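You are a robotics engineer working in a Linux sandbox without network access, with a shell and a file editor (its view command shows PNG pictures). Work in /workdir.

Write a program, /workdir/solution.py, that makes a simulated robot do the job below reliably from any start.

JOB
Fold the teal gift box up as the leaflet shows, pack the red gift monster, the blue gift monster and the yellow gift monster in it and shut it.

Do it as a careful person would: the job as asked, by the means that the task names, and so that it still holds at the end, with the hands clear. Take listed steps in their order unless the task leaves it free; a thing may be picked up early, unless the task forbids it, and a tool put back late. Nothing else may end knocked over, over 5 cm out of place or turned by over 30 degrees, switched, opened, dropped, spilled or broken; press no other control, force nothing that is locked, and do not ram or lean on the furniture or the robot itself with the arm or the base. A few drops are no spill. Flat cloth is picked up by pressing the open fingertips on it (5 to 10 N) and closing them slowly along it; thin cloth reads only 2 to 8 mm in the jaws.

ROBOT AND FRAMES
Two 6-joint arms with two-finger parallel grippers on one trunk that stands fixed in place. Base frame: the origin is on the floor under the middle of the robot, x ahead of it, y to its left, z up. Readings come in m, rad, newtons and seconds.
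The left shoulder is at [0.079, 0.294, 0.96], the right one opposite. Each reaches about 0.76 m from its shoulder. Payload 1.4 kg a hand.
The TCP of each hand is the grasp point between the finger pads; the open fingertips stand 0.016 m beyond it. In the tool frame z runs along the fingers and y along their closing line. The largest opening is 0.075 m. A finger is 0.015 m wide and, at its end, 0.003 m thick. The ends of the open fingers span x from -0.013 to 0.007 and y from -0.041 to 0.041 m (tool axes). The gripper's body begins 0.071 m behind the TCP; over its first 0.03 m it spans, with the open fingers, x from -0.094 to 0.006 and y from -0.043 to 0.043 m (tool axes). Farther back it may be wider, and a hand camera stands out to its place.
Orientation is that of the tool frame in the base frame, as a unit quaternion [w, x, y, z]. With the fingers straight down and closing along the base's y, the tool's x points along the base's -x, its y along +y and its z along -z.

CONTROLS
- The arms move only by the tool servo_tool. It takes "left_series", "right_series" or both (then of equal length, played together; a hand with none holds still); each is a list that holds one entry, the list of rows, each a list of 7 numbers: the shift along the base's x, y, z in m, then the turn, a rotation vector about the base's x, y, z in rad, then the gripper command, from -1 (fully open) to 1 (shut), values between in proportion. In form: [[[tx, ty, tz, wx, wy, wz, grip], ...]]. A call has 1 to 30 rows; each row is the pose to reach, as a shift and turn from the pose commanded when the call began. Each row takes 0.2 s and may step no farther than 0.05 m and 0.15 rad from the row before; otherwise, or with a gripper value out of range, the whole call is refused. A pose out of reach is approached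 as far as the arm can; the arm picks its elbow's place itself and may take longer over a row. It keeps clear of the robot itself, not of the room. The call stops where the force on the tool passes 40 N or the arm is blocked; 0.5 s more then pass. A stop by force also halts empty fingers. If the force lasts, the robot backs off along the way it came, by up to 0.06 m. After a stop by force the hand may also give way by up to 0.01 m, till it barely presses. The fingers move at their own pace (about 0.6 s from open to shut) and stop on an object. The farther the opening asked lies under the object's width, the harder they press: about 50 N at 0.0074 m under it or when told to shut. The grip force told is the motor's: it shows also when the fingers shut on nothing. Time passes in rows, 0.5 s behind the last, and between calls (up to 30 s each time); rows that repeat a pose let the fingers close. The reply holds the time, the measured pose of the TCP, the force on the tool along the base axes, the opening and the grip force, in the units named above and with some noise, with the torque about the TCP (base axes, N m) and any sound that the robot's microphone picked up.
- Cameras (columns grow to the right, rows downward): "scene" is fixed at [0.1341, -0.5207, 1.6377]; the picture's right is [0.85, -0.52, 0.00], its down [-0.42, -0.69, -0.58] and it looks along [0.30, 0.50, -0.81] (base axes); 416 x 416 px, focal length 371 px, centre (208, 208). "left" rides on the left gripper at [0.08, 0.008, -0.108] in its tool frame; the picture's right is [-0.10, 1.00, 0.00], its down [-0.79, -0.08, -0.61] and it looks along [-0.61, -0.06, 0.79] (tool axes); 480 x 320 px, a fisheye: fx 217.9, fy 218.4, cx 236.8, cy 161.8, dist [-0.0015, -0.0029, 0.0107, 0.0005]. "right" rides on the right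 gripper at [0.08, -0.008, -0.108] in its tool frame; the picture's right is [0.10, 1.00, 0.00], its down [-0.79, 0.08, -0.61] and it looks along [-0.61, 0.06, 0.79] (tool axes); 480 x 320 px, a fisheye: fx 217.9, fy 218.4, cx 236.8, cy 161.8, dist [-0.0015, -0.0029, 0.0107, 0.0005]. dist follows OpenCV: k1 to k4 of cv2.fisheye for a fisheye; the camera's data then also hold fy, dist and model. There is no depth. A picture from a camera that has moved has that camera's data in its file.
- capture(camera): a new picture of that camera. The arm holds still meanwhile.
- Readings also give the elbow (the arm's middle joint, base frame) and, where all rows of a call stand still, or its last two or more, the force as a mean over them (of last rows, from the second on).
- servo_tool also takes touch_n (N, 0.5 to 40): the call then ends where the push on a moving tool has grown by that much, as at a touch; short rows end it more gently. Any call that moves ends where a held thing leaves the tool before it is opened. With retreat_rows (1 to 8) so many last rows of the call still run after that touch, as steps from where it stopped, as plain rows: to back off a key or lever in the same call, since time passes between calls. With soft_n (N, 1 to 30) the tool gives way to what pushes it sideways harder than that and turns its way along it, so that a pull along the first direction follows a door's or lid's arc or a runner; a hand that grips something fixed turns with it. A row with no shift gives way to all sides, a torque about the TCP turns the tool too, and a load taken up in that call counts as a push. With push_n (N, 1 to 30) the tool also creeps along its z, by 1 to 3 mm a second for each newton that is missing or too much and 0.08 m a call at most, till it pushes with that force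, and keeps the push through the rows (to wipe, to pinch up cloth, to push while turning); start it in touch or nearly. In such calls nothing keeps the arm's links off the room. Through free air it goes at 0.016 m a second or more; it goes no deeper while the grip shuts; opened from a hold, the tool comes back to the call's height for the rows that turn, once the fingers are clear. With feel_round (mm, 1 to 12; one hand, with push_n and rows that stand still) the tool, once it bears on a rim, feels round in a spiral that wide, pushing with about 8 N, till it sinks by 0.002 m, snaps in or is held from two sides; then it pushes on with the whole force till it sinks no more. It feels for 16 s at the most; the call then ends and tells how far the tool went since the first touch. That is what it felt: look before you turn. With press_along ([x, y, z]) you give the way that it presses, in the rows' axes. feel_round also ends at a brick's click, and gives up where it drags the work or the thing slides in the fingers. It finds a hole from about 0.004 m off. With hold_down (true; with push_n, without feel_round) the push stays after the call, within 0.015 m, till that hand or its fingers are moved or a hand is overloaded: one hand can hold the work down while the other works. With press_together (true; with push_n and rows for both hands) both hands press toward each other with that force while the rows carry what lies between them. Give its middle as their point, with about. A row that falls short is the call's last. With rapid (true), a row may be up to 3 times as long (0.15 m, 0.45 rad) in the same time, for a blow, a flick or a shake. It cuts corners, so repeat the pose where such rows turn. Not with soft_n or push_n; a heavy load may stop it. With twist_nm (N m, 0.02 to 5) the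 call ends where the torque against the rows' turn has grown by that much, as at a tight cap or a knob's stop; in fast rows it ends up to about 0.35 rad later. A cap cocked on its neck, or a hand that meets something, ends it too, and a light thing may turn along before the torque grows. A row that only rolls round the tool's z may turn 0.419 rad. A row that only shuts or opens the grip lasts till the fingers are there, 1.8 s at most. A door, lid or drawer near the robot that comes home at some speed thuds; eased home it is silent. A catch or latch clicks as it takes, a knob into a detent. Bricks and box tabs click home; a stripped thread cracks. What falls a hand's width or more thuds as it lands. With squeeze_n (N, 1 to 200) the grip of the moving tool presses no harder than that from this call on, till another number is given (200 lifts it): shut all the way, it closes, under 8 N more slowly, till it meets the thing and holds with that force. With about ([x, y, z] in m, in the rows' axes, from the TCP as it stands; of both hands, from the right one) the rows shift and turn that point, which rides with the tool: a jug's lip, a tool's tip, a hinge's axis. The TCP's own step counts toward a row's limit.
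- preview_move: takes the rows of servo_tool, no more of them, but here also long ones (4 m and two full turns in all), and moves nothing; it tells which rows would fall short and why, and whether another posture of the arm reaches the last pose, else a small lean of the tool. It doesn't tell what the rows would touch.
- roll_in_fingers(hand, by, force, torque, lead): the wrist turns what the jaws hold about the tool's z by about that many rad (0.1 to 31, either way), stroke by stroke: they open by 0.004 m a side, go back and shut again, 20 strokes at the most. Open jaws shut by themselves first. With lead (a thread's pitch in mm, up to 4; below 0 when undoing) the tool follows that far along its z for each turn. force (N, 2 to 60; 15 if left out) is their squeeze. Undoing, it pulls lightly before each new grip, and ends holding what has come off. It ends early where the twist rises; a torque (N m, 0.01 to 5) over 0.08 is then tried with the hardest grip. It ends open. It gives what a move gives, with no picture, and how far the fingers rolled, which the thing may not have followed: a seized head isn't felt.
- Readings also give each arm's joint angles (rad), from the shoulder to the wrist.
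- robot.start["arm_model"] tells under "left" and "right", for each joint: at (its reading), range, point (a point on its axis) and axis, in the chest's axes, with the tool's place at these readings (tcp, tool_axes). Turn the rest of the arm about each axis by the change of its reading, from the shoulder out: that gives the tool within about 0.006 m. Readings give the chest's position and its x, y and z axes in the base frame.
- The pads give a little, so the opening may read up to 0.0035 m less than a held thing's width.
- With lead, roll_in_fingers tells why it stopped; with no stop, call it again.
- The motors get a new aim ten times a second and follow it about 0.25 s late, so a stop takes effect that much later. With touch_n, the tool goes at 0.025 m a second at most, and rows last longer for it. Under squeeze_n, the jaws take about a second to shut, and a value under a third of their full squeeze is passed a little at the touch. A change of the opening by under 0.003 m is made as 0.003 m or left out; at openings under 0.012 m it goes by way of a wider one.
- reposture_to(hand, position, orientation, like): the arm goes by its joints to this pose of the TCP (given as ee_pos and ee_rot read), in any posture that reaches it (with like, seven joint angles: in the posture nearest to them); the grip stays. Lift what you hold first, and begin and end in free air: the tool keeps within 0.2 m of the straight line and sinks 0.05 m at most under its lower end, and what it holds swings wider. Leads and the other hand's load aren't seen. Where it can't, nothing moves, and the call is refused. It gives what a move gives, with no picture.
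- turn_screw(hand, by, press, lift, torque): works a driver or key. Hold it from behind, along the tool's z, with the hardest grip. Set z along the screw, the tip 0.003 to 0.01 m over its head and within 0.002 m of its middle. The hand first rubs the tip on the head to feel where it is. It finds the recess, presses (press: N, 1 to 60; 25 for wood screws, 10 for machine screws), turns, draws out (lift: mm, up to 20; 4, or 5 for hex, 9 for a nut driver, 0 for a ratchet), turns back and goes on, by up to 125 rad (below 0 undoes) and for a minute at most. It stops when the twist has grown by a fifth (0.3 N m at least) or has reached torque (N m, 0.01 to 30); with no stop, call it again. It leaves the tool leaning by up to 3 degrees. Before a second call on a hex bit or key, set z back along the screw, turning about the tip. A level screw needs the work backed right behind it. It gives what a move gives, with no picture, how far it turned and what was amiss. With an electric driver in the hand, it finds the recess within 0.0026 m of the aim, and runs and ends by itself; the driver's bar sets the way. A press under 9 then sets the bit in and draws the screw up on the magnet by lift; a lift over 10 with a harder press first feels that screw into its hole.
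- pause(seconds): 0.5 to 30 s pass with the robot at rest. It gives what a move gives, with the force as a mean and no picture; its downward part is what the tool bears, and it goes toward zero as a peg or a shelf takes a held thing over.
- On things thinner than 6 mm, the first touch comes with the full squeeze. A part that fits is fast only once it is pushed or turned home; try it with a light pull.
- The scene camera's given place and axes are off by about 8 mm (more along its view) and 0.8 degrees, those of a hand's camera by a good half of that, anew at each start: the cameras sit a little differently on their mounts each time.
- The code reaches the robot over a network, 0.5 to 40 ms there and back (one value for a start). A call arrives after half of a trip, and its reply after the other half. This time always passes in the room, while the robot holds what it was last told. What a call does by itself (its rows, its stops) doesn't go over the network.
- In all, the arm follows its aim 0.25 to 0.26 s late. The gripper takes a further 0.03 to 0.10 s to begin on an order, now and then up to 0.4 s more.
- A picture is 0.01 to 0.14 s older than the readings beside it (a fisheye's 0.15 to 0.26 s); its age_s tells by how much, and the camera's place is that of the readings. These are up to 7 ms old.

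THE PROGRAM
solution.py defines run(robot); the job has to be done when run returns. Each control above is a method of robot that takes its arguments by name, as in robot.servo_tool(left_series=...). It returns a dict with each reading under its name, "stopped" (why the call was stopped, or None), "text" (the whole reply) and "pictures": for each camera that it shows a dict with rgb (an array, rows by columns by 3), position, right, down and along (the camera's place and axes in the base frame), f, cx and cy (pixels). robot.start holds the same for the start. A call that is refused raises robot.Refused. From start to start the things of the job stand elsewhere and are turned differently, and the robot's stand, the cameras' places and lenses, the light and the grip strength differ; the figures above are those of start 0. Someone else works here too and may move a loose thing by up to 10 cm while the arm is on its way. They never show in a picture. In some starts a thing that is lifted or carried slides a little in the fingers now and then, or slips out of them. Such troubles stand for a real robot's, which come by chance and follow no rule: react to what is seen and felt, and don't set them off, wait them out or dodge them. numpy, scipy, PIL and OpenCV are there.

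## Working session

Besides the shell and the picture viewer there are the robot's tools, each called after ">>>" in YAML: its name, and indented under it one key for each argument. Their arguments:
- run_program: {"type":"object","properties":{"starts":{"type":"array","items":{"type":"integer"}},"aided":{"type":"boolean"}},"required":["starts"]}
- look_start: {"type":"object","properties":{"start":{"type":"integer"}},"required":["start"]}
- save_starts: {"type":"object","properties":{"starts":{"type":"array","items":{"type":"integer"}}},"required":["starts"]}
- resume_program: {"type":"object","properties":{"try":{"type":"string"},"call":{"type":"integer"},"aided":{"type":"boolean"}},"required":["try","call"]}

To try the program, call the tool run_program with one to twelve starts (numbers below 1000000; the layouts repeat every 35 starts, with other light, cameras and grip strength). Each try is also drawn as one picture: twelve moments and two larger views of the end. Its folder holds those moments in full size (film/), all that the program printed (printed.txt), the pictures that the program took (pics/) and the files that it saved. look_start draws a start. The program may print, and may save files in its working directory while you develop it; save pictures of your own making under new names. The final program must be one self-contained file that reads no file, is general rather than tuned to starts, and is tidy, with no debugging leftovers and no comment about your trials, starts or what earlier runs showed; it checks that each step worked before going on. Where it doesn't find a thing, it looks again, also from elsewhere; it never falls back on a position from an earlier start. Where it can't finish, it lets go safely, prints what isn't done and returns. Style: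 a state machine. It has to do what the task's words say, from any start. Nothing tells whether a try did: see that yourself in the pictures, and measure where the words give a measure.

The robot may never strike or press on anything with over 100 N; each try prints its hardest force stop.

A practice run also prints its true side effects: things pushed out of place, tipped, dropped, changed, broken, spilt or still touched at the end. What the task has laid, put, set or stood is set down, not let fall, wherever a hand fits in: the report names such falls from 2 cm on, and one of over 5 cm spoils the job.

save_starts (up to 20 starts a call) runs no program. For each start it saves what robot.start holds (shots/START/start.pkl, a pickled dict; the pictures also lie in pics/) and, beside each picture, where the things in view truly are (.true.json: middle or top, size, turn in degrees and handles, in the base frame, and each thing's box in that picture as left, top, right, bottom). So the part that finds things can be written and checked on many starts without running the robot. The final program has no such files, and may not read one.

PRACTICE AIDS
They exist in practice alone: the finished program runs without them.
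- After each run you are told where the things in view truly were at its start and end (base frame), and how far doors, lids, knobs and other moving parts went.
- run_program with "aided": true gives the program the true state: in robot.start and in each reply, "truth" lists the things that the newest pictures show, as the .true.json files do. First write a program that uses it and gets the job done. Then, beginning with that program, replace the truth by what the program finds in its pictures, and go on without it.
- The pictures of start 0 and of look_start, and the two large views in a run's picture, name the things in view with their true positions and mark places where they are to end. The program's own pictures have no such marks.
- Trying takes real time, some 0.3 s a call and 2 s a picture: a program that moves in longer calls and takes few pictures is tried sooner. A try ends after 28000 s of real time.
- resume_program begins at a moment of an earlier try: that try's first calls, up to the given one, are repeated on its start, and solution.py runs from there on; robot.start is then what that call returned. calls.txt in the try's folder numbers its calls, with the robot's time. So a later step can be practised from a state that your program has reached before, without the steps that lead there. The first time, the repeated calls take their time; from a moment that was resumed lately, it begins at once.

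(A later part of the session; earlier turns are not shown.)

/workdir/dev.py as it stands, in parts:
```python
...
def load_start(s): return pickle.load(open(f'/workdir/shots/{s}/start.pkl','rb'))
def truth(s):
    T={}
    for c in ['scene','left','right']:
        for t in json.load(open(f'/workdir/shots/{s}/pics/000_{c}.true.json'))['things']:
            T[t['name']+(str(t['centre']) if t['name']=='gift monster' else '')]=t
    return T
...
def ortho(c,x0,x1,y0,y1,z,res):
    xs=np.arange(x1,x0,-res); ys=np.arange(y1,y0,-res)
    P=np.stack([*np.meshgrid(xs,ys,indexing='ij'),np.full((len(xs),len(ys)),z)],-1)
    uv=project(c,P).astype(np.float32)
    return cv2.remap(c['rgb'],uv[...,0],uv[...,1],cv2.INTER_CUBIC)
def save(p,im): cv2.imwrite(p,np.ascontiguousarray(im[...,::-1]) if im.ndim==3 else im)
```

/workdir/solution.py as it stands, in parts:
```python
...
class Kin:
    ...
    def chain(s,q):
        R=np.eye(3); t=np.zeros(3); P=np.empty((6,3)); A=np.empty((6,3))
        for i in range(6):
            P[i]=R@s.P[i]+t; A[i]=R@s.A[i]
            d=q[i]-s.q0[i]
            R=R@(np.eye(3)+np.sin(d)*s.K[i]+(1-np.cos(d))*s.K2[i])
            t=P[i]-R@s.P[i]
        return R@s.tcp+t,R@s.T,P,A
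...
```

View /workdir/tmp/a.png

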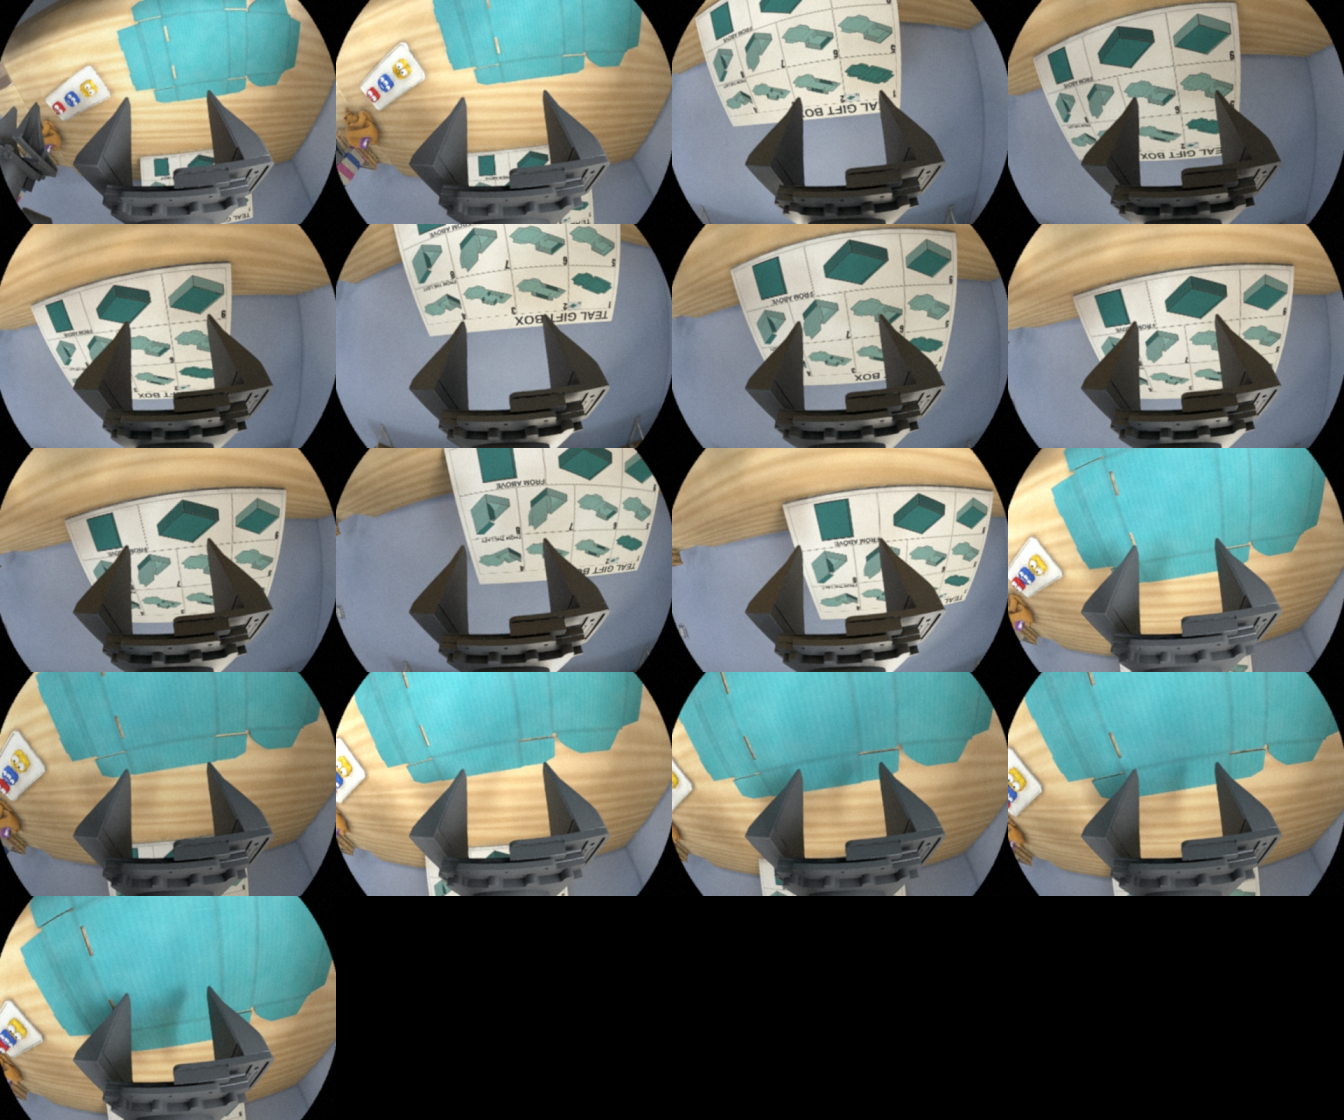

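```bash
cd /workdir; python3 - <<'E'
from dev import *
import collections
names=collections.Counter()
for s in range(35):
    T=truth(s)
    for k in T: names[k.split('[')[0]]+=1
print(names)
S=load_start(13); print(S.keys()); print(S['arm_model']['left'])
for s in range(35):
    T=truth(s); b=T.get('teal gift box'); t=T.get('gift tray'); l=T.get('gift box leaflet')
    print(s, b and (b['centre'][:2],b['yaw']), t and (t['centre'][:2],t['yaw']), l and (l['centre'][:2],l['yaw']))
E
```

```text
Counter({'gift monster': 105, 'teal gift box': 35, 'teal gift box inside': 35, 'teal gift box back wall': 35, 'teal gift box left side': 34, 'teal gift box front wall': 34, 'teal gift box left front ear': 33, 'teal gift box wall top': 33, 'teal gift box left back ear': 33, 'teal gift box right side': 32, 'teal gift box inner wall': 31, 'teal gift box right back ear': 28, 'teal gift box right front ear': 27, 'gift tray': 25, 'teal gift box left lid wing': 12, 'teal gift box lid': 12, 'orange jumper': 7, 'teal gift box right lid wing': 5, 'teal gift box lid flap': 4})
dict_keys(['stopped', 'text', 'time', 'left_ee_pos', 'left_ee_rot', 'left_wrist_force', 'left_wrist_torque', 'left_opening', 'left_finger_force', 'left_joint angles', 'left_elbow', 'right_ee_pos', 'right_ee_rot', 'right_wrist_force', 'right_wrist_torque', 'right_opening', 'right_finger_force', 'right_joint angles', 'right_elbow', 'chest position', 'chest axes', 'pictures', 'arm_model'])
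{'at': [0.76952, 0.29531, 0.0, 1.5139, 1.3186, 1.57307, 0.75747], 'range': [[-2.58309, 3.01942], [-1.53589, 2.05949], [0.0, 0.0], [0.03491, 3.05433], [-1.53589, 1.53589], [0.03491, 3.10669], [-2.05949, 2.05949]], 'point': [[0.06, 0.3, -0.0409], [0.0743, 0.2861, 0.0], [0.0743, 0.2861, 0.0], [0.1295, 0.2326, 0.2526], [0.3107, 0.0571, 0.253], [0.3398, 0.0289, 0.1796], [0.3118, 0.0561, 0.1437]], 'axis': [[0.0, 0.0, -1.0], [0.6959, 0.7182, 0.0], [0.0, 0.0, 0.0], [0.6959, 0.7182, 0.0], [0.6959, 0.7182, 0.0], [0.7181, -0.6958, 0.0138], [-0.0115, 0.0079, 0.9999]], 'slides': [False, False, False, False, False, False, False], 'tcp': [0.2694, 0.0556, 0.0122], 'tool_axes': [[-0.9999, 0.0121, -0.0116], [0.0122, 0.9999, -0.0078], [0.0115, -0.0079, -0.9999]]}
0 ([0.521, 0.232], -28.0) None None
1 ([0.364, 0.164], -69.0) ([0.344, -0.171], -54.0) None
2 ([0.359, 0.087], 20.0) ([0.299, -0.194], -69.0) None
3 ([0.519, 0.165], 4.0) None None
4 ([0.492, 0.143], 66.0) ([0.41, -0.175], 57.0) None
5 ([0.458, 0.249], -19.0) ([0.437, -0.093], 81.0) None
6 ([0.508, 0.072], -35.0) ([0.469, -0.18], 69.0) None
7 ([0.507, 0.162], 2.0) ([0.51, -0.176], 177.0) None
8 ([0.476, 0.222], -35.0) ([0.472, -0.126], 78.0) None
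9 ([0.388, 0.173], -97.0) ([0.261, -0.13], 25.0) None
10 ([0.414, 0.123], -71.0) ([0.478, -0.21], -77.0) None
11 ([0.39, 0.139], -80.0) ([0.436, -0.196], 26.0) None
12 ([0.449, 0.199], -65.0) ([0.496, -0.111], 97.0) None
13 ([0.441, 0.059], -70.0) ([0.593, -0.236], -166.0) None
14 ([0.435, 0.276], -85.0) None None
15 ([0.329, 0.015], -14.0) ([0.403, -0.227], -69.0) None
16 ([0.355, 0.197], -159.0) ([0.34, -0.168], -105.0) None
17 ([0.428, 0.101], -87.0) ([0.539, -0.176], -122.0) None
18 ([0.415, 0.254], -105.0) None None
19 ([0.479, 0.207], 20.0) ([0.507, -0.077], 109.0) None
20 ([0.46, 0.11], -117.0) None None
21 ([0.34, 0.239], 5.0) None None
22 ([0.342, 0.158], 10.0) ([0.347, -0.162], -126.0) None
23 ([0.439, 0.131], 6.0) ([0.472, -0.145], -88.0) None
24 ([0.328, 0.09], 17.0) ([0.423, -0.229], -146.0) None
25 ([0.327, 0.198], 4.0) ([0.411, -0.179], 17.0) None
26 ([0.387, 0.177], 72.0) ([0.283, -0.204], 27.0) None
27 ([0.522, 0.279], -31.0) None None
28 ([0.335, 0.264], -22.0) None None
29 ([0.501, 0.128], -51.0) ([0.489, -0.21], 170.0) None
30 ([0.369, 0.121], -128.0) ([0.502, -0.21], 93.0) None
31 ([0.481, 0.178], -63.0) None None
32 ([0.437, 0.214], 10.0) ([0.281, -0.078], -164.0) None
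33 ([0.534, 0.1], -169.0) ([0.363, -0.189], -165.0) None
34 ([0.359, 0.175], -38.0) None None
```

```bash
cd /workdir; python3 - <<'E'
from dev import *
ims=[]
for s in range(35):
    S=load_start(s); c=S['pictures']['scene']
    c={k:(np.array(v) if isinstance(v,list) else v) for k,v in c.items()}
    im=ortho(c,0.05,0.95,-0.45,0.65,0.742,0.0045).copy()
    f=lambda x,y:(int((0.65-y)/0.0045),int((0.95-x)/0.0045))
    for x in (0.2,0.4,0.6,0.8): cv2.line(im,f(x,0.65),f(x,-0.45),(255,255,255),1)
    for y in (-0.3,0,0.3): cv2.line(im,f(0.05,y),f(0.95,y),(255,255,255),1)
    cv2.putText(im,str(s),(3,15),0,0.55,(255,0,0),2)
    ims.append(im)
save('tmp/a.png',np.vstack([np.hstack(ims[i:i+7]) for i in range(0,35,7)]))
E
```

```text
(no output)
```

View /workdir/tmp/a.png

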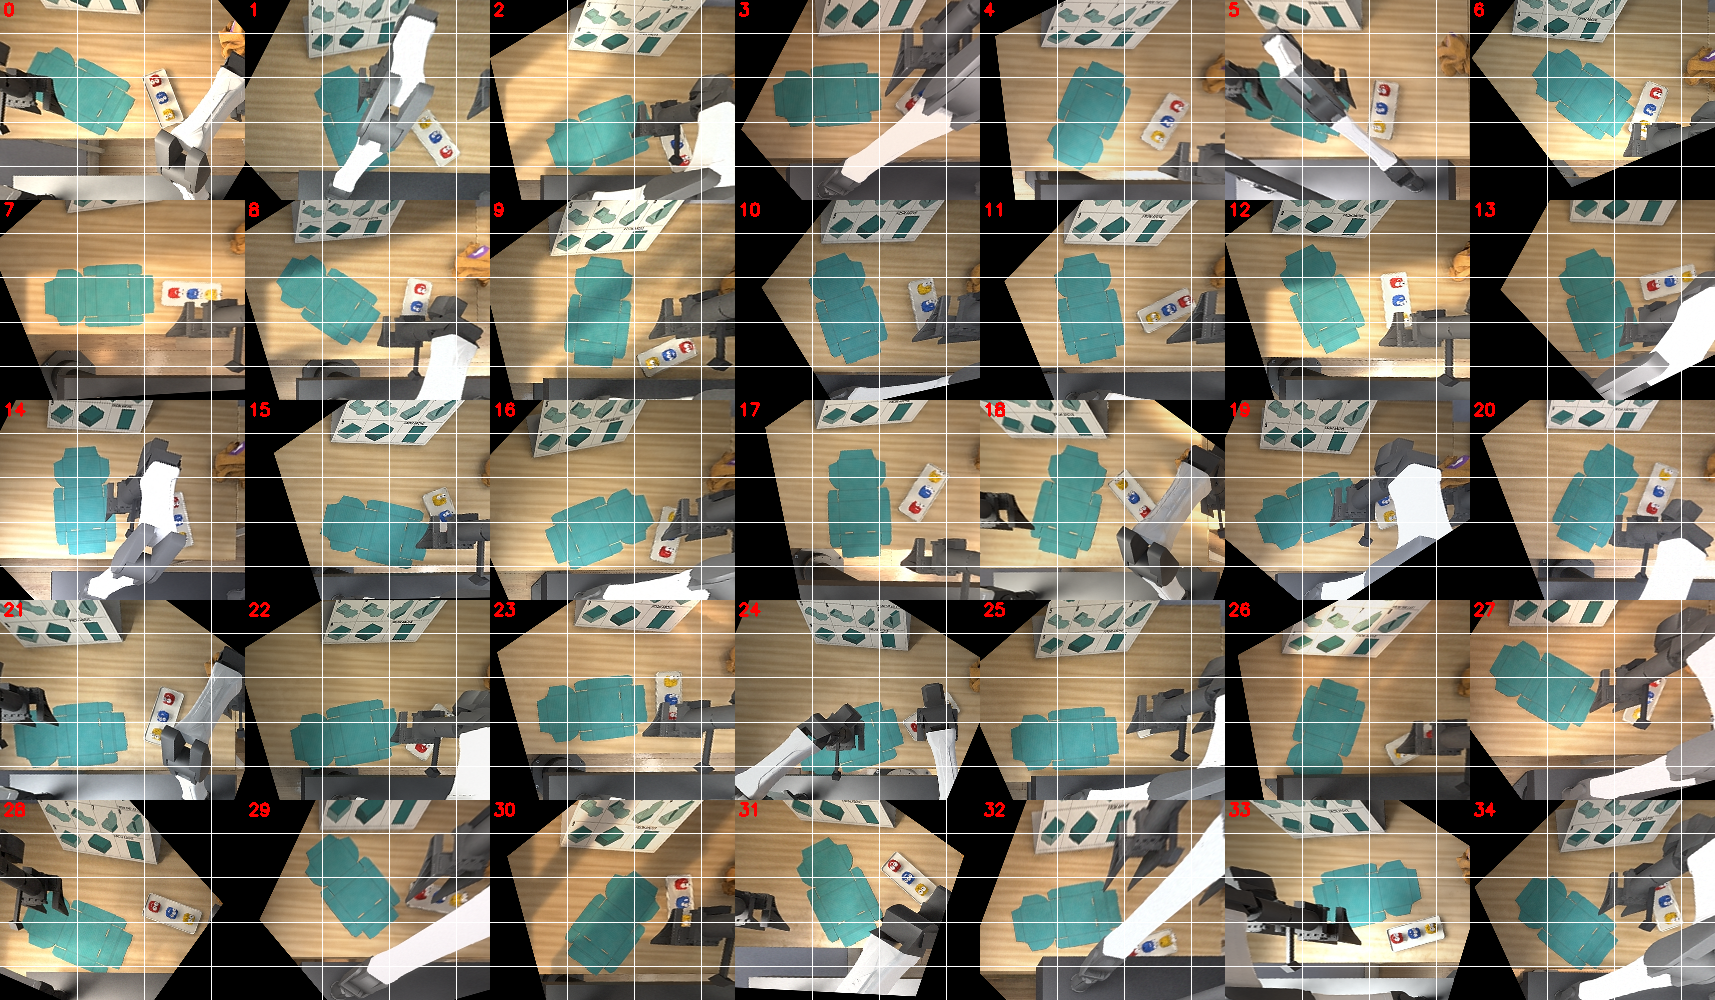

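```bash
mkdir -p /workdir/old && cd /workdir && cp -r src old/ && rm src/* && cat > src/a_geom.py <<'E'
import cv2
import numpy as np
from scipy.ndimage import map_coordinates
from scipy.optimize import least_squares
from scipy.spatial.transform import Rotation

# Lengths are in millimetres, angles in degrees and forces in newtons unless said otherwise.
TABLE = 740.0
EYE = np.eye(3)


class Halt(Exception):
    """A step cannot be carried on."""


def sin(a):
    return np.sin(np.radians(a))


def cos(a):
    return np.cos(np.radians(a))


def wrap(a):
    return (a + 180) % 360 - 180


def norm(v):
    return np.linalg.norm(v, axis=-1)


def expr(w):
    """Rotation matrix of a rotation vector in radians."""
    return cv2.Rodrigues(np.asarray(w, float))[0]


def logr(R):
    return Rotation.from_matrix(R).as_rotvec()


def rot(x=0.0, y=0.0, z=0.0):
    return expr(np.radians([x, y, z]))


def aim(tilt=0.0, pitch=0.0, roll=0.0, yaw=0.0):
    """Tool orientation in the box's axes. At zero the fingers point down and close along x, with the
    camera to the front; tilt swings them toward +x, pitch toward +y, roll turns the camera toward +x."""
    return rot(z=yaw) @ rot(y=-tilt) @ rot(x=pitch) @ rot(z=90 + roll) @ np.diag([-1.0, 1.0, -1.0])


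class Frame:
    """A rigid frame."""

    def __init__(self, R=EYE, p=(0, 0, 0)):
        self.R, self.p = np.array(R, float), np.array(p, float)

    def __call__(self, points):
        return self.p + np.asarray(points, float) @ self.R.T

    def local(self, points):
        return (np.asarray(points, float) - self.p) @ self.R

    def sub(self, R=EYE, at=(0, 0, 0)):
        return Frame(self.R @ R, self(at))

    def turned(self, R, about):
        return self.sub(R, about - R @ about)


WORLD = Frame()


def on_table(x, y, yaw):
    return Frame(rot(z=yaw), (x, y, TABLE))
E
cat > src/b_arm.py <<'E'


# ---------------------------------------------------------------- arms

JOINTS = [0, 1, 3, 4, 5, 6]
STIFFNESS = np.array([80, 80, 80, 10, 10, 10]) * 1e3    # N mm per radian
OPEN = 75.0


class Chain:
    """Kinematics of one arm; joint angles are in radians."""

    def __init__(self, model, chest):
        self.points = (np.array(model["point"])[JOINTS] + chest) * 1000
        axes = np.array(model["axis"])[JOINTS]
        self.axes = axes / norm(axes)[:, None]
        self.zero = np.array(model["at"])[JOINTS]
        self.low, self.high = np.array(model["range"])[JOINTS].T
        self.tool = Frame(expr(logr(np.array(model["tool_axes"]).T)), (np.array(model["tcp"]) + chest) * 1000)

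    def links(self, q):
        """The tool's frame, and each joint's place and axis."""
        R, t, points, axes = EYE, np.zeros(3), np.empty((6, 3)), np.empty((6, 3))
        for i in range(6):
            points[i], axes[i] = R @ self.points[i] + t, R @ self.axes[i]
            R = R @ expr(self.axes[i] * (q[i] - self.zero[i]))
            t = points[i] - R @ self.points[i]
        return Frame(R @ self.tool.R, R @ self.tool.p + t), points, axes

    def pose(self, q):
        return self.links(q)[0]

    def jacobian(self, q, point=(0, 0, 0)):
        tool, points, axes = self.links(q)
        return np.cross(axes, tool(point) - points).T

    def solve(self, goal, q, margin=0.04):
        for _ in range(60):
            tool, points, axes = self.links(q)
            e = np.r_[goal.p - tool.p, 200 * logr(goal.R @ tool.R.T)]
            if e @ e < 1e-4:
                break
            J = np.vstack([np.cross(axes, tool.p - points).T, 200 * axes.T])
            dq = np.linalg.solve(J.T @ J + (1 + 0.05 * e @ e) * np.eye(6), J.T @ e)
            q = np.clip(q + dq * min(1, 0.4 / np.abs(dq).max()), self.low + margin, self.high - margin)
        return q, norm(e)


class Way:
    """A way-point: a point of the hand goes to `at` in `frame`, with the tool turned as R and pushing with `push`.
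    `finger` picks that point: the middle of the tips (0), the tip on the tool's +y (1) or -y (-1) side."""

    def __init__(self, frame, at, R, gap=None, finger=0, push=(0, 0, 0), point=(0, 0, 16), step=40, turn=8, rows=1):
        self.at, self.R, self.push = frame(at), frame.R @ R, frame.R @ np.array(push, float)
        self.gap, self.finger, self.point = gap, finger, np.array(point, float)
        self.step, self.turn, self.rows = step, np.radians(turn), rows

    def offset(self, gap):
        return self.point + (0, self.finger * gap / 2, 0)


class Arm:
    """One arm: its calibration, and commands that allow for its soft, rubbing joints."""

    def __init__(self, name, start):
        self.name, self.side = name, -1 if name == "left" else 1
        self.chain = Chain(start["arm_model"][name], start["chest position"])
        self.offset, self.reach = np.zeros(6), np.zeros(3)
        self.read(start)
        self.gap = self.opening
        self.anchor()

    def read(self, reply):
        w, x, y, z = reply[self.name + "_ee_rot"]
        self.told = Frame(Rotation.from_quat([x, y, z, w]).as_matrix(), np.array(reply[self.name + "_ee_pos"]) * 1000)
        self.q = np.array(reply[self.name + "_joint angles"])[JOINTS]
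        self.opening = reply[self.name + "_opening"] * 1000

    def anchor(self):
        """Take the measured pose as the commanded one, as the robot does after a stop."""
        self.sent, self.sent_q, self.goal = self.told, self.q.copy(), self.q.copy()
        self.sense, self.trim, self.load = np.zeros(6), np.zeros(6), np.zeros(6)
        self.push = np.zeros(3)

    def pose(self, q=None):
        """Where the tool truly is at these joint readings."""
        return self.chain.pose((self.q if q is None else q) + self.offset).sub(at=self.reach)

    def solve(self, frame, q):
        q, miss = self.chain.solve(frame.sub(at=-self.reach), q + self.offset)
        return q - self.offset, miss

    def friction(self, q):
        """How far each joint trails its command, in radians."""
        tool, points, _ = self.chain.links(q)
        centres = np.array([points[2], points[3], points[4], points[5] + 50 * tool.R[:, 2]])
        weight = (norm((centres - points[0])[:, :2]) - 20) @ [7.4, 7.4, 8.8, 6.9]
        return np.array([0.004, 3e-6 * weight, 0.019, 0.019, 0.015, 0.014])

    def plan(self, ways):
        """Rows of (joint angles, push, push's joint lead, gap) through the way-points."""
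        q, push, gap, rows = self.goal, self.push, self.gap, []
        tool = self.pose(q)
        for way in ways:
            start, turn = tool(way.offset(gap)), logr(way.R @ tool.R.T)
            last_gap = gap if way.gap is None else way.gap
            n = int(max(way.rows, np.ceil(norm(way.at - start) / way.step), np.ceil(norm(turn) / way.turn)))
            for k in np.arange(1, n + 1) / n:
                R, g, f = expr(turn * k) @ tool.R, gap + (last_gap - gap) * k, push + (way.push - push) * k
                target = Frame(R, start + (way.at - start) * k - R @ way.offset(g))
                q, miss = self.solve(target, q)
                if miss > 3:
                    raise Halt(f"the {self.name} hand cannot reach {target.p.round()}")
                rows.append((q, f, self.chain.jacobian(q, way.offset(g) + self.reach).T @ f / STIFFNESS, g))
            tool, push, gap = target, way.push, last_gap
        return rows

    def command(self, q, push, load, gap):
        change = q - self.goal
        self.sense = np.clip(self.sense + change / 0.003, -1, 1)
        self.trim *= np.exp(-np.abs(change) / 0.15)
        self.goal, self.push, self.load, self.gap = q, push, load, gap
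        lead = self.sense * self.friction(q) + self.trim + load
        return np.clip(q + lead, self.chain.low + 0.01, self.chain.high - 0.01)

    def error(self):
        return self.pose(self.goal).p - self.pose().p

    def correct(self):
        """Lean the command against the error that is left."""
        e = self.goal - self.q
        counts = np.abs(e) * norm(self.chain.jacobian(self.q).T).clip(100) > 0.5
        sense = np.where(counts, np.sign(e), self.sense)
        trim = np.where(sense * self.sense > 0.5, self.trim + 0.8 * e, 0.3 * self.trim + 0.3 * e)
        self.trim, self.sense = np.where(counts, trim, self.trim), sense


class Rig:
    """Both arms, moved together."""

    def __init__(self, robot):
        self.robot, self.reply = robot, robot.start
        self.arms = self.left, self.right = Arm("left", robot.start), Arm("right", robot.start)

    def move(self, paths, hold=0):
        self.play({arm: arm.plan(ways if isinstance(ways, list) else [ways]) for arm, ways in paths.items()}, hold)

    def settle(self, *arms, within=1.5, tries=2):
        for _ in range(tries):
            off = [arm for arm in arms if norm(arm.error()) > within]
            for arm in off:
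                arm.correct()
            if off:
                self.play({arm: [] for arm in off}, hold=1)

    def play(self, plans, hold=0):
        rows = {arm: [(arm.sent, arm.gap)] for arm in plans}
        for i in range(max(1, *map(len, plans.values()))):
            to = {arm: arm.command(*(plan[i] if i < len(plan) else (arm.goal, arm.push, arm.load, arm.gap)))
                  for arm, plan in plans.items()}
            for n in range(1, 40):
                parts = {arm: [arm.chain.pose(arm.sent_q + (to[arm] - arm.sent_q) * (j + 1) / n) for j in range(n)]
                         for arm in plans}
                if all(norm(a.p - b.p) < 48 and norm(logr(a.R @ b.R.T)) < 0.146
                       for arm in plans for a, b in zip([rows[arm][-1][0]] + parts[arm], parts[arm])):
                    break
            for arm in plans:
                rows[arm] += [(pose, arm.gap) for pose in parts[arm]]
                arm.sent_q = to[arm]
        rows = {arm: r[1:] + r[-1:] * hold for arm, r in rows.items()}
        for i in range(0, max(map(len, rows.values())), 30):
            self.send({arm: r[i:i + 30] for arm, r in rows.items()})

    def send(self, rows):
        series = {arm.name + "_series": [[[*((pose.p - arm.sent.p) / 1000).tolist(), *logr(pose.R @ arm.sent.R.T).tolist(),
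                                           float(np.clip(1 - 2 * gap / OPEN, -1, 1))] for pose, gap in part]]
                  for arm, part in rows.items()}
        self.reply = self.robot.servo_tool(**series)
        for arm in self.arms:
            arm.read(self.reply)
        for arm, part in rows.items():
            arm.sent = part[-1][0]
        if self.reply["stopped"]:
            for arm in rows:
                arm.anchor()
            raise Halt(f"the move was stopped ({self.reply['stopped']})")
E
cat > src/c_box.py <<'E'


# ---------------------------------------------------------------- the box

# Box axes: origin under the base's middle, +x to the right, +y toward the lid.
# Each panel is given on the flat blank: parent, a point of its crease, the way from the crease outward, outline.
CARD = 3.0
MID = CARD / 2


def both_halves(half):
    return half + [(-x, y) for x, y in reversed(half)]


def blank_panels():
    panels = {
        "base": (None, None, None, both_halves([(89, -74), (89, 74)])),
        "front wall": ("base", (0, -74), (0, -1), both_halves([(90, -123.5), (90, -74)])),
        "wall top": ("front wall", (0, -123.5), (0, -1), both_halves([(86, -130), (86, -123.5)])),
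        "inner wall": ("wall top", (0, -130), (0, -1),
                       both_halves([(33, -176), (33, -179), (66, -179), (66, -176), (83, -176), (85.5, -130)])),
        "back wall": ("base", (0, 74), (0, 1), both_halves([(88.5, 74), (88.5, 123)])),
        "lid": ("back wall", (0, 123), (0, 1), both_halves([(84.5, 123), (84.5, 261)])),
        "lid flap": ("lid", (0, 261), (0, 1), both_halves([(79, 261), (68, 301)]))}
    right = {
        "side": ("base", (89, 0), (1, 0), [(89, -71), (138, -71), (138, 71), (89, 71)]),
        "front ear": ("side", (114, -71), (0, -1), [(92, -71), (92, -129), (126, -129), (136, -109), (136.5, -71)]),
        "back ear": ("side", (114, 71), (0, 1), [(92.5, 71), (136.5, 71), (136, 107), (126, 127), (92.5, 127)]),
        "lid wing": ("lid", (84.5, 190), (1, 0),
                     [(84.5, 129), (93, 132), (104, 142), (115, 156), (125.5, 175), (125.5, 238), (84.5, 254)])}
    for s, hand in (-1, "left "), (1, "right "):
        for name, (parent, pivot, out, outline) in right.items():
            panels[hand + name] = (hand + parent if parent == "side" else parent, (s * pivot[0], pivot[1]),
                                   (s * out[0], out[1]), [(s * x, y) for x, y in outline[::s]])
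    return panels


PANELS = blank_panels()
CREASES = [name for name in PANELS if name != "base"]


class Box:
    """The box's place on the table and the angle of each crease."""

    def __init__(self, x, y, yaw, angles=None):
        self.place = np.array([x, y, yaw], float)
        self.angles = {name: 0.0 for name in CREASES} | (angles or {})

    @property
    def frame(self):
        return on_table(*self.place)

    def bent(self, angles):
        return Box(*self.place, self.angles | angles)

    def panel(self, name, angle=None):
        """The frame that takes points of the flat blank to where this panel has them."""
        if name == "base":
            return self.frame
        parent, pivot, out, _ = PANELS[name]
        angle = self.angles[name] if angle is None else angle
        return self.panel(parent).turned(rot(out[1] * angle, -out[0] * angle), np.array([*pivot, MID]))
E
cat > src/z_dev.py <<'E'


# ---------------------------------------------------------------- development harness
import glob, os, pickle, sys, traceback
np.set_printoptions(precision=3, suppress=True, linewidth=220)
AB = {n: ''.join(w[0] for w in n.split()).upper() if ' ' in n else n.upper() for n in CREASES}


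class Tap:
    """Counts and logs calls, and keeps the truth."""
    def __init__(s, robot):
        s.robot = robot; s.Refused = robot.Refused; s.start = robot.start; s.n = 0; s.truth = {}; s.log = []; s.job = None; s.tag = ''
        s.last = robot.start; s.note(robot.start)
    def note(s, r):
        for t in r.get('truth') or []:
            n = t['name'].replace('teal gift box', '').strip()
            if n == 'gift monster': n += str(sum(k.startswith(n) and v['n'] == s.n for k, v in s.truth.items()))
            s.truth[n] = dict(t, n=s.n)
    def __getattr__(s, name):
        if name.startswith('__'): raise AttributeError(name)
        def call(**k):
            r = getattr(s.robot, name)(**k); s.n += 1; s.note(r)
            if 'left_ee_pos' in r: s.last = r
            odd = {x: r[x] for x in r if ' hand ' in x or 'sound' in x or 'heard' in x}
            if r['stopped'] or odd: print('   ODD', s.n, r['stopped'], odd, r['text'][:300] if r['stopped'] else '')
            arms = {a.name: dict(goal=a.goal.copy(), sent=a.sent_q.copy(), offset=a.offset.copy(), reach=a.reach.copy(), push=a.push.copy(), sense=a.sense.copy()) for a in s.job.arms} if s.job else {}
            s.log.append(dict(n=s.n, call=name, tag=s.tag, r={x: v for x, v in s.last.items() if x not in ('pictures', 'truth', 'arm_model')}, pics=r.get('pictures'), truth=dict(s.truth), arms=arms))
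            return r
        return call
    def box(s):
        t = s.truth['']
        return Box(t['centre'][0] * 1000, t['centre'][1] * 1000, t['yaw'], {n: s.truth[n]['now'] for n in CREASES if n in s.truth})
    def state(s):
        if '' not in s.truth: return ''
        b = s.truth['']
        return f"box {np.round(np.array(b['centre'])*1000).astype(int)} {b['yaw']:.0f} t{b['tilt']}{'' if b['n']==s.n else '?'} " + ' '.join(f"{AB[n]}={s.truth[n]['now']:.0f}{'' if s.truth[n]['n']==s.n else '?'}" for n in CREASES if n in s.truth and abs(s.truth[n]['now']) > 1.6)


def rep(job, tag, *arms, F=None):
    t = job.robot; F = F or t.box().frame; out = []
    for a in arms:
        J = a.chain.jacobian(a.q, (0, 0, 16)) / STIFFNESS; lag = a.sent_q - a.q - a.sense * a.friction(a.q); w = 1 / a.friction(a.q).clip(0.008)
        f = np.linalg.lstsq(J.T * w[:, None], lag * w, rcond=None)[0]
        r = lambda v: ' '.join(f'{x:.0f}' for x in v)
        out.append(f"{a.name[0].upper()} tip({r(F.local(a.pose()((0,0,16))))}) err({r(-a.error() @ F.R)}) F({r(f @ F.R)}) g{a.opening:.1f}")
    print(f'{t.n:3d} {tag}:', ' '.join(out), '|', t.state())


def run(robot):
    sys.stdout = open('out.txt', 'w', buffering=1)
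    tap = Tap(robot); st = int(os.getcwd().split('start')[-1].split('_')[0])
    if robot.start.get('time', 0) > 0:
        best = None
        for f in sorted(glob.glob(f'/workdir/runs/*start{st}*/ck_*.pkl')):
            d = abs(float(f.split('_')[-1][:-4]) - robot.start['time'])
            if best is None or d <= best[0] + 1e-6: best = d, f
        print('resume', best)
        job, state, tap.n, truth = load_obj(best[1]); tap.truth = truth | tap.truth; job.robot = tap
        print('drift', [np.abs(a.q - np.array(robot.start[a.name + '_joint angles'])[JOINTS]).max() for a in job.arms] if 'left_joint angles' in robot.start else None)
    else:
        job, state = Job(tap), Job.FIRST
    tap.job = job; job.st = st
    try:
        while state and state not in STOP:
            tap.tag = state; print(f'== {state} after call {tap.n} t={tap.last.get("time")}')
            state = job.step(state)
            job.robot = None; save_obj((job, state, tap.n, tap.truth), f'ck_{tap.n}_{tap.last["time"]:.2f}.pkl'); job.robot = tap
        print(f'== END {state} after call {tap.n} t={tap.last.get("time")}', tap.state())
    except Exception:
        print(traceback.format_exc()[-900:]); print(tap.n, tap.state())
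    finally:
        pickle.dump(tap.log, open('log.pkl', 'wb'))


class _P(pickle.Pickler):
    def persistent_id(s, o): return o.__name__ if isinstance(o, type) and globals().get(o.__name__) is o and o.__name__ != 'Rotation' else None
class _U(pickle.Unpickler):
    def persistent_load(s, n): return globals()[n]
def save_obj(o, f):
    with open(f, 'wb') as h: _P(h).dump(o)
def load_obj(f): return _U(open(f, 'rb')).load()
E
cat > view.py <<'E'
"""Kinematic dry run and drawing."""
import sys,pickle,importlib.util,os,numpy as np,cv2
from scipy.spatial import ConvexHull
def load(path='/workdir/solution.py'):
    sp=importlib.util.spec_from_file_location('sol',path); m=importlib.util.module_from_spec(sp); sp.loader.exec_module(m); return m
S=load()
def boxpts(x,y,z): return np.array([(a,b,c) for a in x for b in y for c in z],float)
def hand_parts(gap):
    P=[]
    for s in (1,-1):
        g=gap/2
        P.append(np.array([(x,s*(g+y),16) for x in (-6,7) for y in (0,3)]+[(x,s*(g+y),-20) for x in (-40,7) for y in (0,11)],float))
        P.append(np.array([(x,s*(g+y),-20) for x in (-40,7) for y in (0,11)]+[(x,s*(g+y),-71) for x in (-92,6) for y in (0,14)],float))
    P.append(boxpts((-94,6),(-45,45),(-71,-101))); P.append(boxpts((-75,-13),(-31,31),(-101,-190)))
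    P.append(boxpts((62,100),(-22,22),(-100,-135))); P.append(boxpts((0,70),(-8,8),(-120,-135)))
    return P
def solids(box,hands,links=()):
    out=[]
    if box is not None:
        for n,(par,piv,o,poly) in S.PANELS.items():
            F=box.panel(n); p=np.array(poly,float)
            out.append((F(np.r_[np.c_[p,0*p[:,0]],np.c_[p,0*p[:,0]+3]]),(40,170,170),n))
    for (F,gap),col in zip(hands,((200,90,90),(90,90,210))):
        for p in hand_parts(gap): out.append((F(p),col,'hand'))
    for pts in links:
        for a,b in zip(pts,pts[1:]):
            c=boxpts((-22,22),(-22,22),(-22,22)); out.append((np.r_[a+c,b+c],(210,210,210),'link'))
    return out
def draw(sol,F,az,el,centre=(0,30,60),scale=1.0,size=(420,330),text=''):
    """Orthographic z-buffer drawing in frame F, seen from azimuth az (0 = from the box front) and elevation el."""
    V=S.rot(z=az)@S.rot(x=-el); right,fwd,up=V.T
    W,H=size; im=np.full((H,W,3),250,np.uint8); zb=np.full((H,W),1e9); ids=np.zeros((H,W),int); k=0
    sol=[(F(boxpts((-400,400),(-400,400),(-10,-0.2))),(235,215,180),'t')]+sol
    for pts,col,_ in sol:
        p=F.local(pts)-centre; q=np.c_[W/2+scale*p@right,H/2-scale*p@up,p@fwd*scale]
        h=ConvexHull(q)
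        for tri,eq in zip(h.simplices,h.equations):
            if eq[2]>-1e-3: continue
            m=np.zeros((H,W),np.uint8); cv2.fillConvexPoly(m,np.round(q[tri,:2]*16).astype(np.int32),1,shift=4)
            yy,xx=np.nonzero(m); z=np.clip(-(eq[0]*xx+eq[1]*yy+eq[3])/eq[2],q[tri,2].min(),q[tri,2].max()); ok=z<zb[yy,xx]; yy,xx=yy[ok],xx[ok]
            zb[yy,xx]=z[ok]; im[yy,xx]=np.array(col)*(0.72+0.28*(eq[:3]@[-0.4,-0.6,-0.7])); ids[yy,xx]=k
        k+=1
    e=(ids!=np.roll(ids,1,0))|(ids!=np.roll(ids,1,1)); im[e]=im[e]*0.55
    cv2.putText(im,text,(3,13),0,0.42,(0,0,0),1); return im
def sheet(ims,n,path='/workdir/tmp/a.png'):
    while len(ims)%n: ims.append(ims[0]*0+255)
    cv2.imwrite(path,np.vstack([np.hstack(ims[i:i+n]) for i in range(0,len(ims),n)])[...,::-1])
def start(s): return pickle.load(open(f'/workdir/shots/{s%35}/start.pkl','rb'))
def logbox(l):
    t=l['truth']['']; return S.Box(t['centre'][0]*1000,t['centre'][1]*1000,t['yaw'],{n:l['truth'][n]['now'] for n in S.CREASES if n in l['truth']})
def show(run,calls,views=((0,15),(90,10),(0,89)),per=1,**kw):
    log=pickle.load(open(f'/workdir/runs/{run}/log.pkl','rb')); st=start(13); arms=[S.Arm(n,st) for n in ('left','right')]; ims=[]
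    for l in log:
        if l['n'] not in calls: continue
        for a in arms: a.read(l['r']); a.offset=l['arms'][a.name]['offset']; a.reach=l['arms'][a.name]['reach']
        b=logbox(l); sol=solids(b,[(a.pose(),a.opening) for a in arms])
        ims+=[draw(sol,b.frame,*v,text=f"{l['n']} {l['tag']}",**kw) for v in views]
    sheet(ims,len(views)*per)
E
cat > build.sh <<'E'
#!/bin/bash
cd /workdir; cat src/[a-z]_*.py > solution.py; python3 -c "import ast;ast.parse(open('solution.py').read())"
E
chmod +x build.sh; ./build.sh; python3 - <<'E'
import sys; sys.path.insert(0,'/workdir')
from view import *
st=start(13); L,R=[S.Arm(n,st) for n in ('left','right')]
print(L.chain.low,L.chain.high,L.q,R.q)
# reach map over tilt / pitch for points of the box
def ok(a,B,at,Rr):
    F=S.Frame(B.R@Rr,B(at)-B.R@Rr@[0,0,16])
    q,m=a.solve(F,a.q); 
    if m>1: q,m=a.solve(F,q)
    return m<1
for place in ((430,200,-80),(360,140,-90)):
  B=S.on_table(*place)
  for a,at,roll in ((R,(89,0,20),0),(R,(0,-70,20),90),(L,(-89,0,20),0),(R,(90,74,150),90),(L,(-90,74,150),-90),(L,(0,-70,20),-90)):
    print(place,a.name,at,'roll',roll)
    for pitch in (-30,-15,0,15,30,45,60):
        print('  pitch',f'{pitch:4d}',''.join('#' if ok(a,B,at,S.aim(t,pitch,roll)) else '.' for t in range(-90,91,10)))
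E
```

```text
[-2.583 -1.536  0.035 -1.536  0.035 -2.059] [3.019 2.059 3.054 1.536 3.107 2.059] [0.77  0.295 1.513 1.319 1.573 0.757] [0.204 0.375 1.491 1.265 1.559 0.195]
(430, 200, -80) right (89, 0, 20) roll 0
  pitch  -30 ...................
  pitch  -15 ...................
  pitch    0 #######............
  pitch   15 #########..........
  pitch   30 .##########........
  pitch   45 .############......
  pitch   60 ..################.
(430, 200, -80) right (0, -70, 20) roll 90
  pitch  -30 ...................
  pitch  -15 ######.............
  pitch    0 #######............
  pitch   15 .########..........
  pitch   30 .#########.........
  pitch   45 .##########........
  pitch   60 .###########.......
(430, 200, -80) left (-89, 0, 20) roll 0
  pitch  -30 ...................
  pitch  -15 ......##########...
  pitch    0 ....#############..
  pitch   15 ..################.
  pitch   30 .#################.
  pitch   45 .###############...
  pitch   60 ..##########.......
(430, 200, -80) right (90, 74, 150) roll 90
  pitch  -30 ...................
  pitch  -15 ...................
  pitch    0 ###................
  pitch   15 ######.............
  pitch   30 ########...........
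  pitch   45 ##########.........
  pitch   60 ################...
(430, 200, -80) left (-90, 74, 150) roll -90
  pitch  -30 ...................
  pitch  -15 ...................
  pitch    0 .......#########...
  pitch   15 ...###############.
  pitch   30 .##################
  pitch   45 ..################.
  pitch   60 .....#############.
(430, 200, -80) left (0, -70, 20) roll -90
  pitch  -30 ........#######....
  pitch  -15 ......##########...
  pitch    0 ....##############.
  pitch   15 ...###############.
  pitch   30 ..##############...
  pitch   45 .#############.....
  pitch   60 .###########.......
(360, 140, -90) right (89, 0, 20) roll 0
  pitch  -30 .######............
  pitch  -15 #########..........
  pitch    0 .##########........
  pitch   15 ..##########.......
  pitch   30 ...##########......
  pitch   45 ...###########.....
  pitch   60 ....############...
(360, 140, -90) right (0, -70, 20) roll 90
  pitch  -30 #######............
  pitch  -15 .########..........
  pitch    0 .########..........
  pitch   15 ..########.........
  pitch   30 ..#########........
  pitch   45 ..#########........
  pitch   60 ..##########.......
(360, 140, -90) left (-89, 0, 20) roll 0
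  pitch  -30 .......#######.....
  pitch  -15 .....###########...
  pitch    0 ...###############.
  pitch   15 ..################.
  pitch   30 .#################.
  pitch   45 .###############...
  pitch   60 ..########.........
(360, 140, -90) right (90, 74, 150) roll 90
  pitch  -30 ...................
  pitch  -15 ######.............
  pitch    0 ########...........
  pitch   15 ##########.........
  pitch   30 ###########........
  pitch   45 #############......
  pitch   60 #################..
(360, 140, -90) left (-90, 74, 150) roll -90
  pitch  -30 ...................
  pitch  -15 ..........##.......
  pitch    0 .....###########...
  pitch   15 ...###############.
  pitch   30 .#################.
  pitch   45 ..################.
  pitch   60 ....#############..
(360, 140, -90) left (0, -70, 20) roll -90
  pitch  -30 ......#########....
  pitch  -15 .....###########...
  pitch    0 ....##############.
  pitch   15 ...##############..
  pitch   30 ..###########......
  pitch   45 .###########.......
  pitch   60 .###########.......
```

```bash
cd /workdir; cat > src/e_job.py <<'E'


# ---------------------------------------------------------------- the job
STOP = ()
K_SIDE = 12.0    # N mm per degree


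def rest(most):
    return max(0.0, 0.6 * (most - 10))


def side_name(s):
    return "left side" if s < 0 else "right side"


class Job(Rig):
    FIRST = "drag"

    def step(self, state):
        return getattr(self, state)()

    def look(self):
        return self.robot.box()

    def rep(self, tag, *arms, **k):
        rep(self, tag, *arms, **k)

    def drag(self):
        L, R = self.arms
        L.offset = np.array([-11.4, 10.9, -1.6, 4.2, 2.1, -11.]) * 1e-3
        R.offset = np.array([-21.9, 13.9, -5.9, 12.2, -31.7, 14.2]) * 1e-3
        L.reach = R.reach = np.array([0, 0, -4.0])
        self.move({R: Way(WORLD, (330, -250, 900), aim(-20, 0, yaw=-90)), L: Way(WORLD, (330, 200, 900), aim(yaw=-90))}, hold=3)
        self.robot.capture(camera="left")
        goal = np.array([410, 170, -85.0])
        for _ in range(2):
            box = self.look()
            B, p = box.frame, np.array([-40, 0, 3.0])
            if norm((goal - box.place) * (1, 1, 4)) < 15:
                break
            way = (goal - box.place)[:2] / norm((goal - box.place)[:2])
            self.move({L: [Way(B, p + (0, 0, 25), aim(), OPEN), Way(B, p, aim(), step=6), Way(B, p, aim(), push=(0, 0, -10), rows=2)]})
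            self.rep("down", L)
            ways = []
            for k in np.linspace(0.1, 1, 10):
                F = on_table(*(box.place + (goal - box.place) * k))
                ways.append(Way(F, p, aim(), push=F.R.T @ np.r_[5 * way, -10], step=20))
            self.move({L: ways})
            self.rep("dragged", L)
            self.move({L: [Way(F, p, aim(), rows=2), Way(F, p + (0, 0, 40), aim())]})
            self.rep("up", L)
        return "scoop"

    def scoop(self):
        L, R = self.arms
        B, holder = self.look().frame, aim(-30, 12)
        self.move({L: Way(B, (-152, 0, 25), aim(5), OPEN, 1), R: Way(B, (120, 0, 25), holder, 0)})
        self.move({R: [Way(B, (120, 0, 3), holder, step=6), Way(B, (120, 0, 3), holder, push=(0, 0, -18), rows=3)],
                   L: [Way(B, (-150, 0, 0), aim(5), None, 1, (0, 0, -1), step=6), Way(B, (-150, 0, 0), aim(5), None, 1, (0, 0, -1), rows=2),
                       Way(B, (-138, 0, 0), aim(5), None, 1, (7, 0, -2), rows=4)]})
        self.rep("push", L, R)
        c = B.local(L.pose()((0, OPEN / 2, 16))) + (0, 0, 16)
        self.move({L: [Way(B, c, aim(5), None, 1, (7, 0, 0), rows=7), Way(B, c, aim(5, 35), None, 1, (7, 0, 0), turn=4),
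                       Way(B, c, aim(32, 35), None, 1, (4.3, 0, 0), turn=5), Way(B, c, aim(49, 35), None, 1, (3, 0, 0), turn=5),
                       Way(B, c + (10, 0, -3), aim(57, 29), None, 1, (1, 0, 0), turn=5), Way(B, c + (22, 0, -5), aim(64, 15), None, 1, turn=5)]})
        self.rep("in", L)
        self.move({L: Way(L.pose(L.goal), (0, 0, 16), EYE, 0, rows=4)}, hold=2)
        self.rep("grip", L)
        self.move({R: [Way(B, (120, 0, 10), holder, rows=3), Way(B, (190, 0, 100), aim(-45, 15), 45)]})
        self.B = B
        return "raise_sides"

    def on_side(self, B, s, angle, r=17, pitch=15, **k):
        return Way(B, (s * (89 + r * cos(angle)), 0, MID + r * sin(angle)), aim(-s * (90 - angle), pitch), **k)

    def raise_sides(self):
        L, R = self.arms
        B = self.B
        self.move({L: [self.on_side(B, -1, a, push=(0, 0, -7), step=10) for a in np.linspace(26, 96, 11)]})
        self.rep("fold", L, F=B)
        rolled = B.turned(rot(y=-24), np.array([-89, 0, 0]))
        self.move({L: [self.on_side(B, -1, a, push=(0, 0, -2)) for a in np.linspace(90, 50, 6)]
                   + [self.on_side(B.turned(rot(y=-a), np.array([-89, 0, 0])), -1, 50, push=(0, 0, -1)) for a in (6, 12, 18, 26)]})
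        self.rep("rolled", L, F=B)
        self.move({R: [Way(rolled, (165, 0, MID), aim(-90, 25), 50), Way(rolled, (112, 0, MID), aim(-90, 25), 50, step=15)]})
        self.rep("at", L, R, F=B)
        self.move({R: Way(rolled, (112, 0, MID), aim(-90, 25), 0, rows=3)}, hold=2)
        self.rep("grip", L, R, F=B)
        self.robot.capture(camera="left"); self.robot.capture(camera="right")
        self.move({L: [self.on_side(B.turned(rot(y=-a), np.array([-89, 0, 0])), -1, 50, push=(0, 0, -2)) for a in np.linspace(24, 0, 7)[1:]],
                   R: [self.on_side(B.turned(rot(y=-a), np.array([-89, 0, 0])), 1, 24 - a, 23, 25) for a in np.linspace(24, 0, 7)[1:]]})
        self.rep("down", L, R, F=B)
        self.move({R: [self.on_side(B, 1, a, 23, 25, push=(0, 0, -4)) for a in np.linspace(30, 93, 10)],
                   L: [self.on_side(B, -1, a, push=(0, 0, -4)) for a in np.linspace(50, 93, 10)]})
        self.rep("both", L, R, F=B)
        self.move({R: [self.on_side(B, 1, a, 23, 25, push=(0, 0, -1)) for a in np.linspace(86, 50, 6)],
                   L: [self.on_side(B, -1, a, push=(0, 0, -1)) for a in np.linspace(86, 50, 6)]})
        self.move({a: [self.on_side(B, a.side, 50, 25, 20, gap=30, rows=2), self.on_side(B, a.side, 50, 38, 20, rows=2)] for a in self.arms})
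        self.rep("free", L, R, F=B)
        return "press_sides"

    def press_sides(self):
        L, R = self.arms
        box = self.look()
        B, r = box.frame, 37

        def at(s, angle):
            force = K_SIDE * max(0, min(angle - 51, angle - rest(angle))) / r
            push = force * np.array([-s * sin(angle), 0, cos(angle)]) if angle > 100 else np.array([-s * force / sin(angle), 0, -2])
            return Way(B, box.panel(side_name(s), angle)((s * (89 + r), 0, 0)) @ B.R - B.p @ B.R, aim(-s * 48, 15), 30, -s, push)
        self.move({a: at(a.side, 51) for a in self.arms})
        self.rep("touch", L, R, F=B)
        for top in range(70, 191, 20):
            self.move({a: [at(a.side, min(x, 176)) for x in np.linspace(top - 15, top, 4)] for a in self.arms})
            self.rep(f"press {top}", L, R, F=B)
        self.robot.capture(camera="left")
        self.move({a: [Way(B, (a.side * (89 + r * cos(x)), 0, r * sin(x) + 3), aim(-a.side * 48, 15), 30, -a.side,
                           K_SIDE * max(0, x - 98) / r * np.array([-a.side * sin(x), 0, cos(x)])) for x in np.linspace(165, 85, 9)]
                   + [Way(B, (a.side * 130, 0, 90), aim(-a.side * 40, 15))] for a in self.arms})
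        self.rep("off", L, R, F=B)
        self.robot.capture(camera="left")
        return None
E
./build.sh; cat > dry.py <<'E'
"""Dry run: ideal arms, the truth frozen at a given box."""
import sys,os; sys.path.insert(0,'/workdir')
from view import *
class Fake:
    Refused=Exception
    def __init__(s,box=None): s.start=start(13); s.b=box; s.frames=[]; s.rows=0
    def box(s): return s.b
    def capture(s,**k): return {}
    def pause(s,**k): return {}
def dry(states,box,setup=None,boxes={}):
    f=Fake(box); job=S.Job(f); job.st=13
    def send(rows):
        for a,p in rows.items(): a.sent=p[-1][0]; a.q=a.goal.copy(); a.opening=max(a.gap,2); 
        f.rows+=max(map(len,rows.values()))+2.5
    def rep(tag,*a,**k): f.frames.append((tag,[(a.pose(),a.gap) for a in job.arms],getattr(job,'shown',None) or f.b,[a.chain.links(a.q)[1][[1,2,3,4,5]] for a in job.arms]))
    job.send=send; job.rep=rep
    if setup: setup(job)
    for st in states:
        f.b=boxes.get(st,f.b)
        try: job.step(st)
        except S.Halt as e: print(st,'after',f.frames[-1][0] if f.frames else '',e); break
    print('time',f.rows*0.2); return f
def showf(f,tags=None,views=((0,15),(90,10),(0,89)),per=1,links=False,**kw):
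    ims=[]
    for tag,h,b,lk in f.frames:
        if tags is None or tag in tags: ims+=[draw(solids(b,h,lk if links else ()),b.frame,*v,text=tag,**kw) for v in views]
    sheet(ims,len(views)*per)
E
python3 - <<'E'
from dry import *
f=dry(['drag','scoop','raise_sides','press_sides'],S.Box(441,59,-70),boxes={'scoop':S.Box(410,170,-85)})
showf(f,views=((0,10),),per=4)
E
```

```text
time 61.6
```

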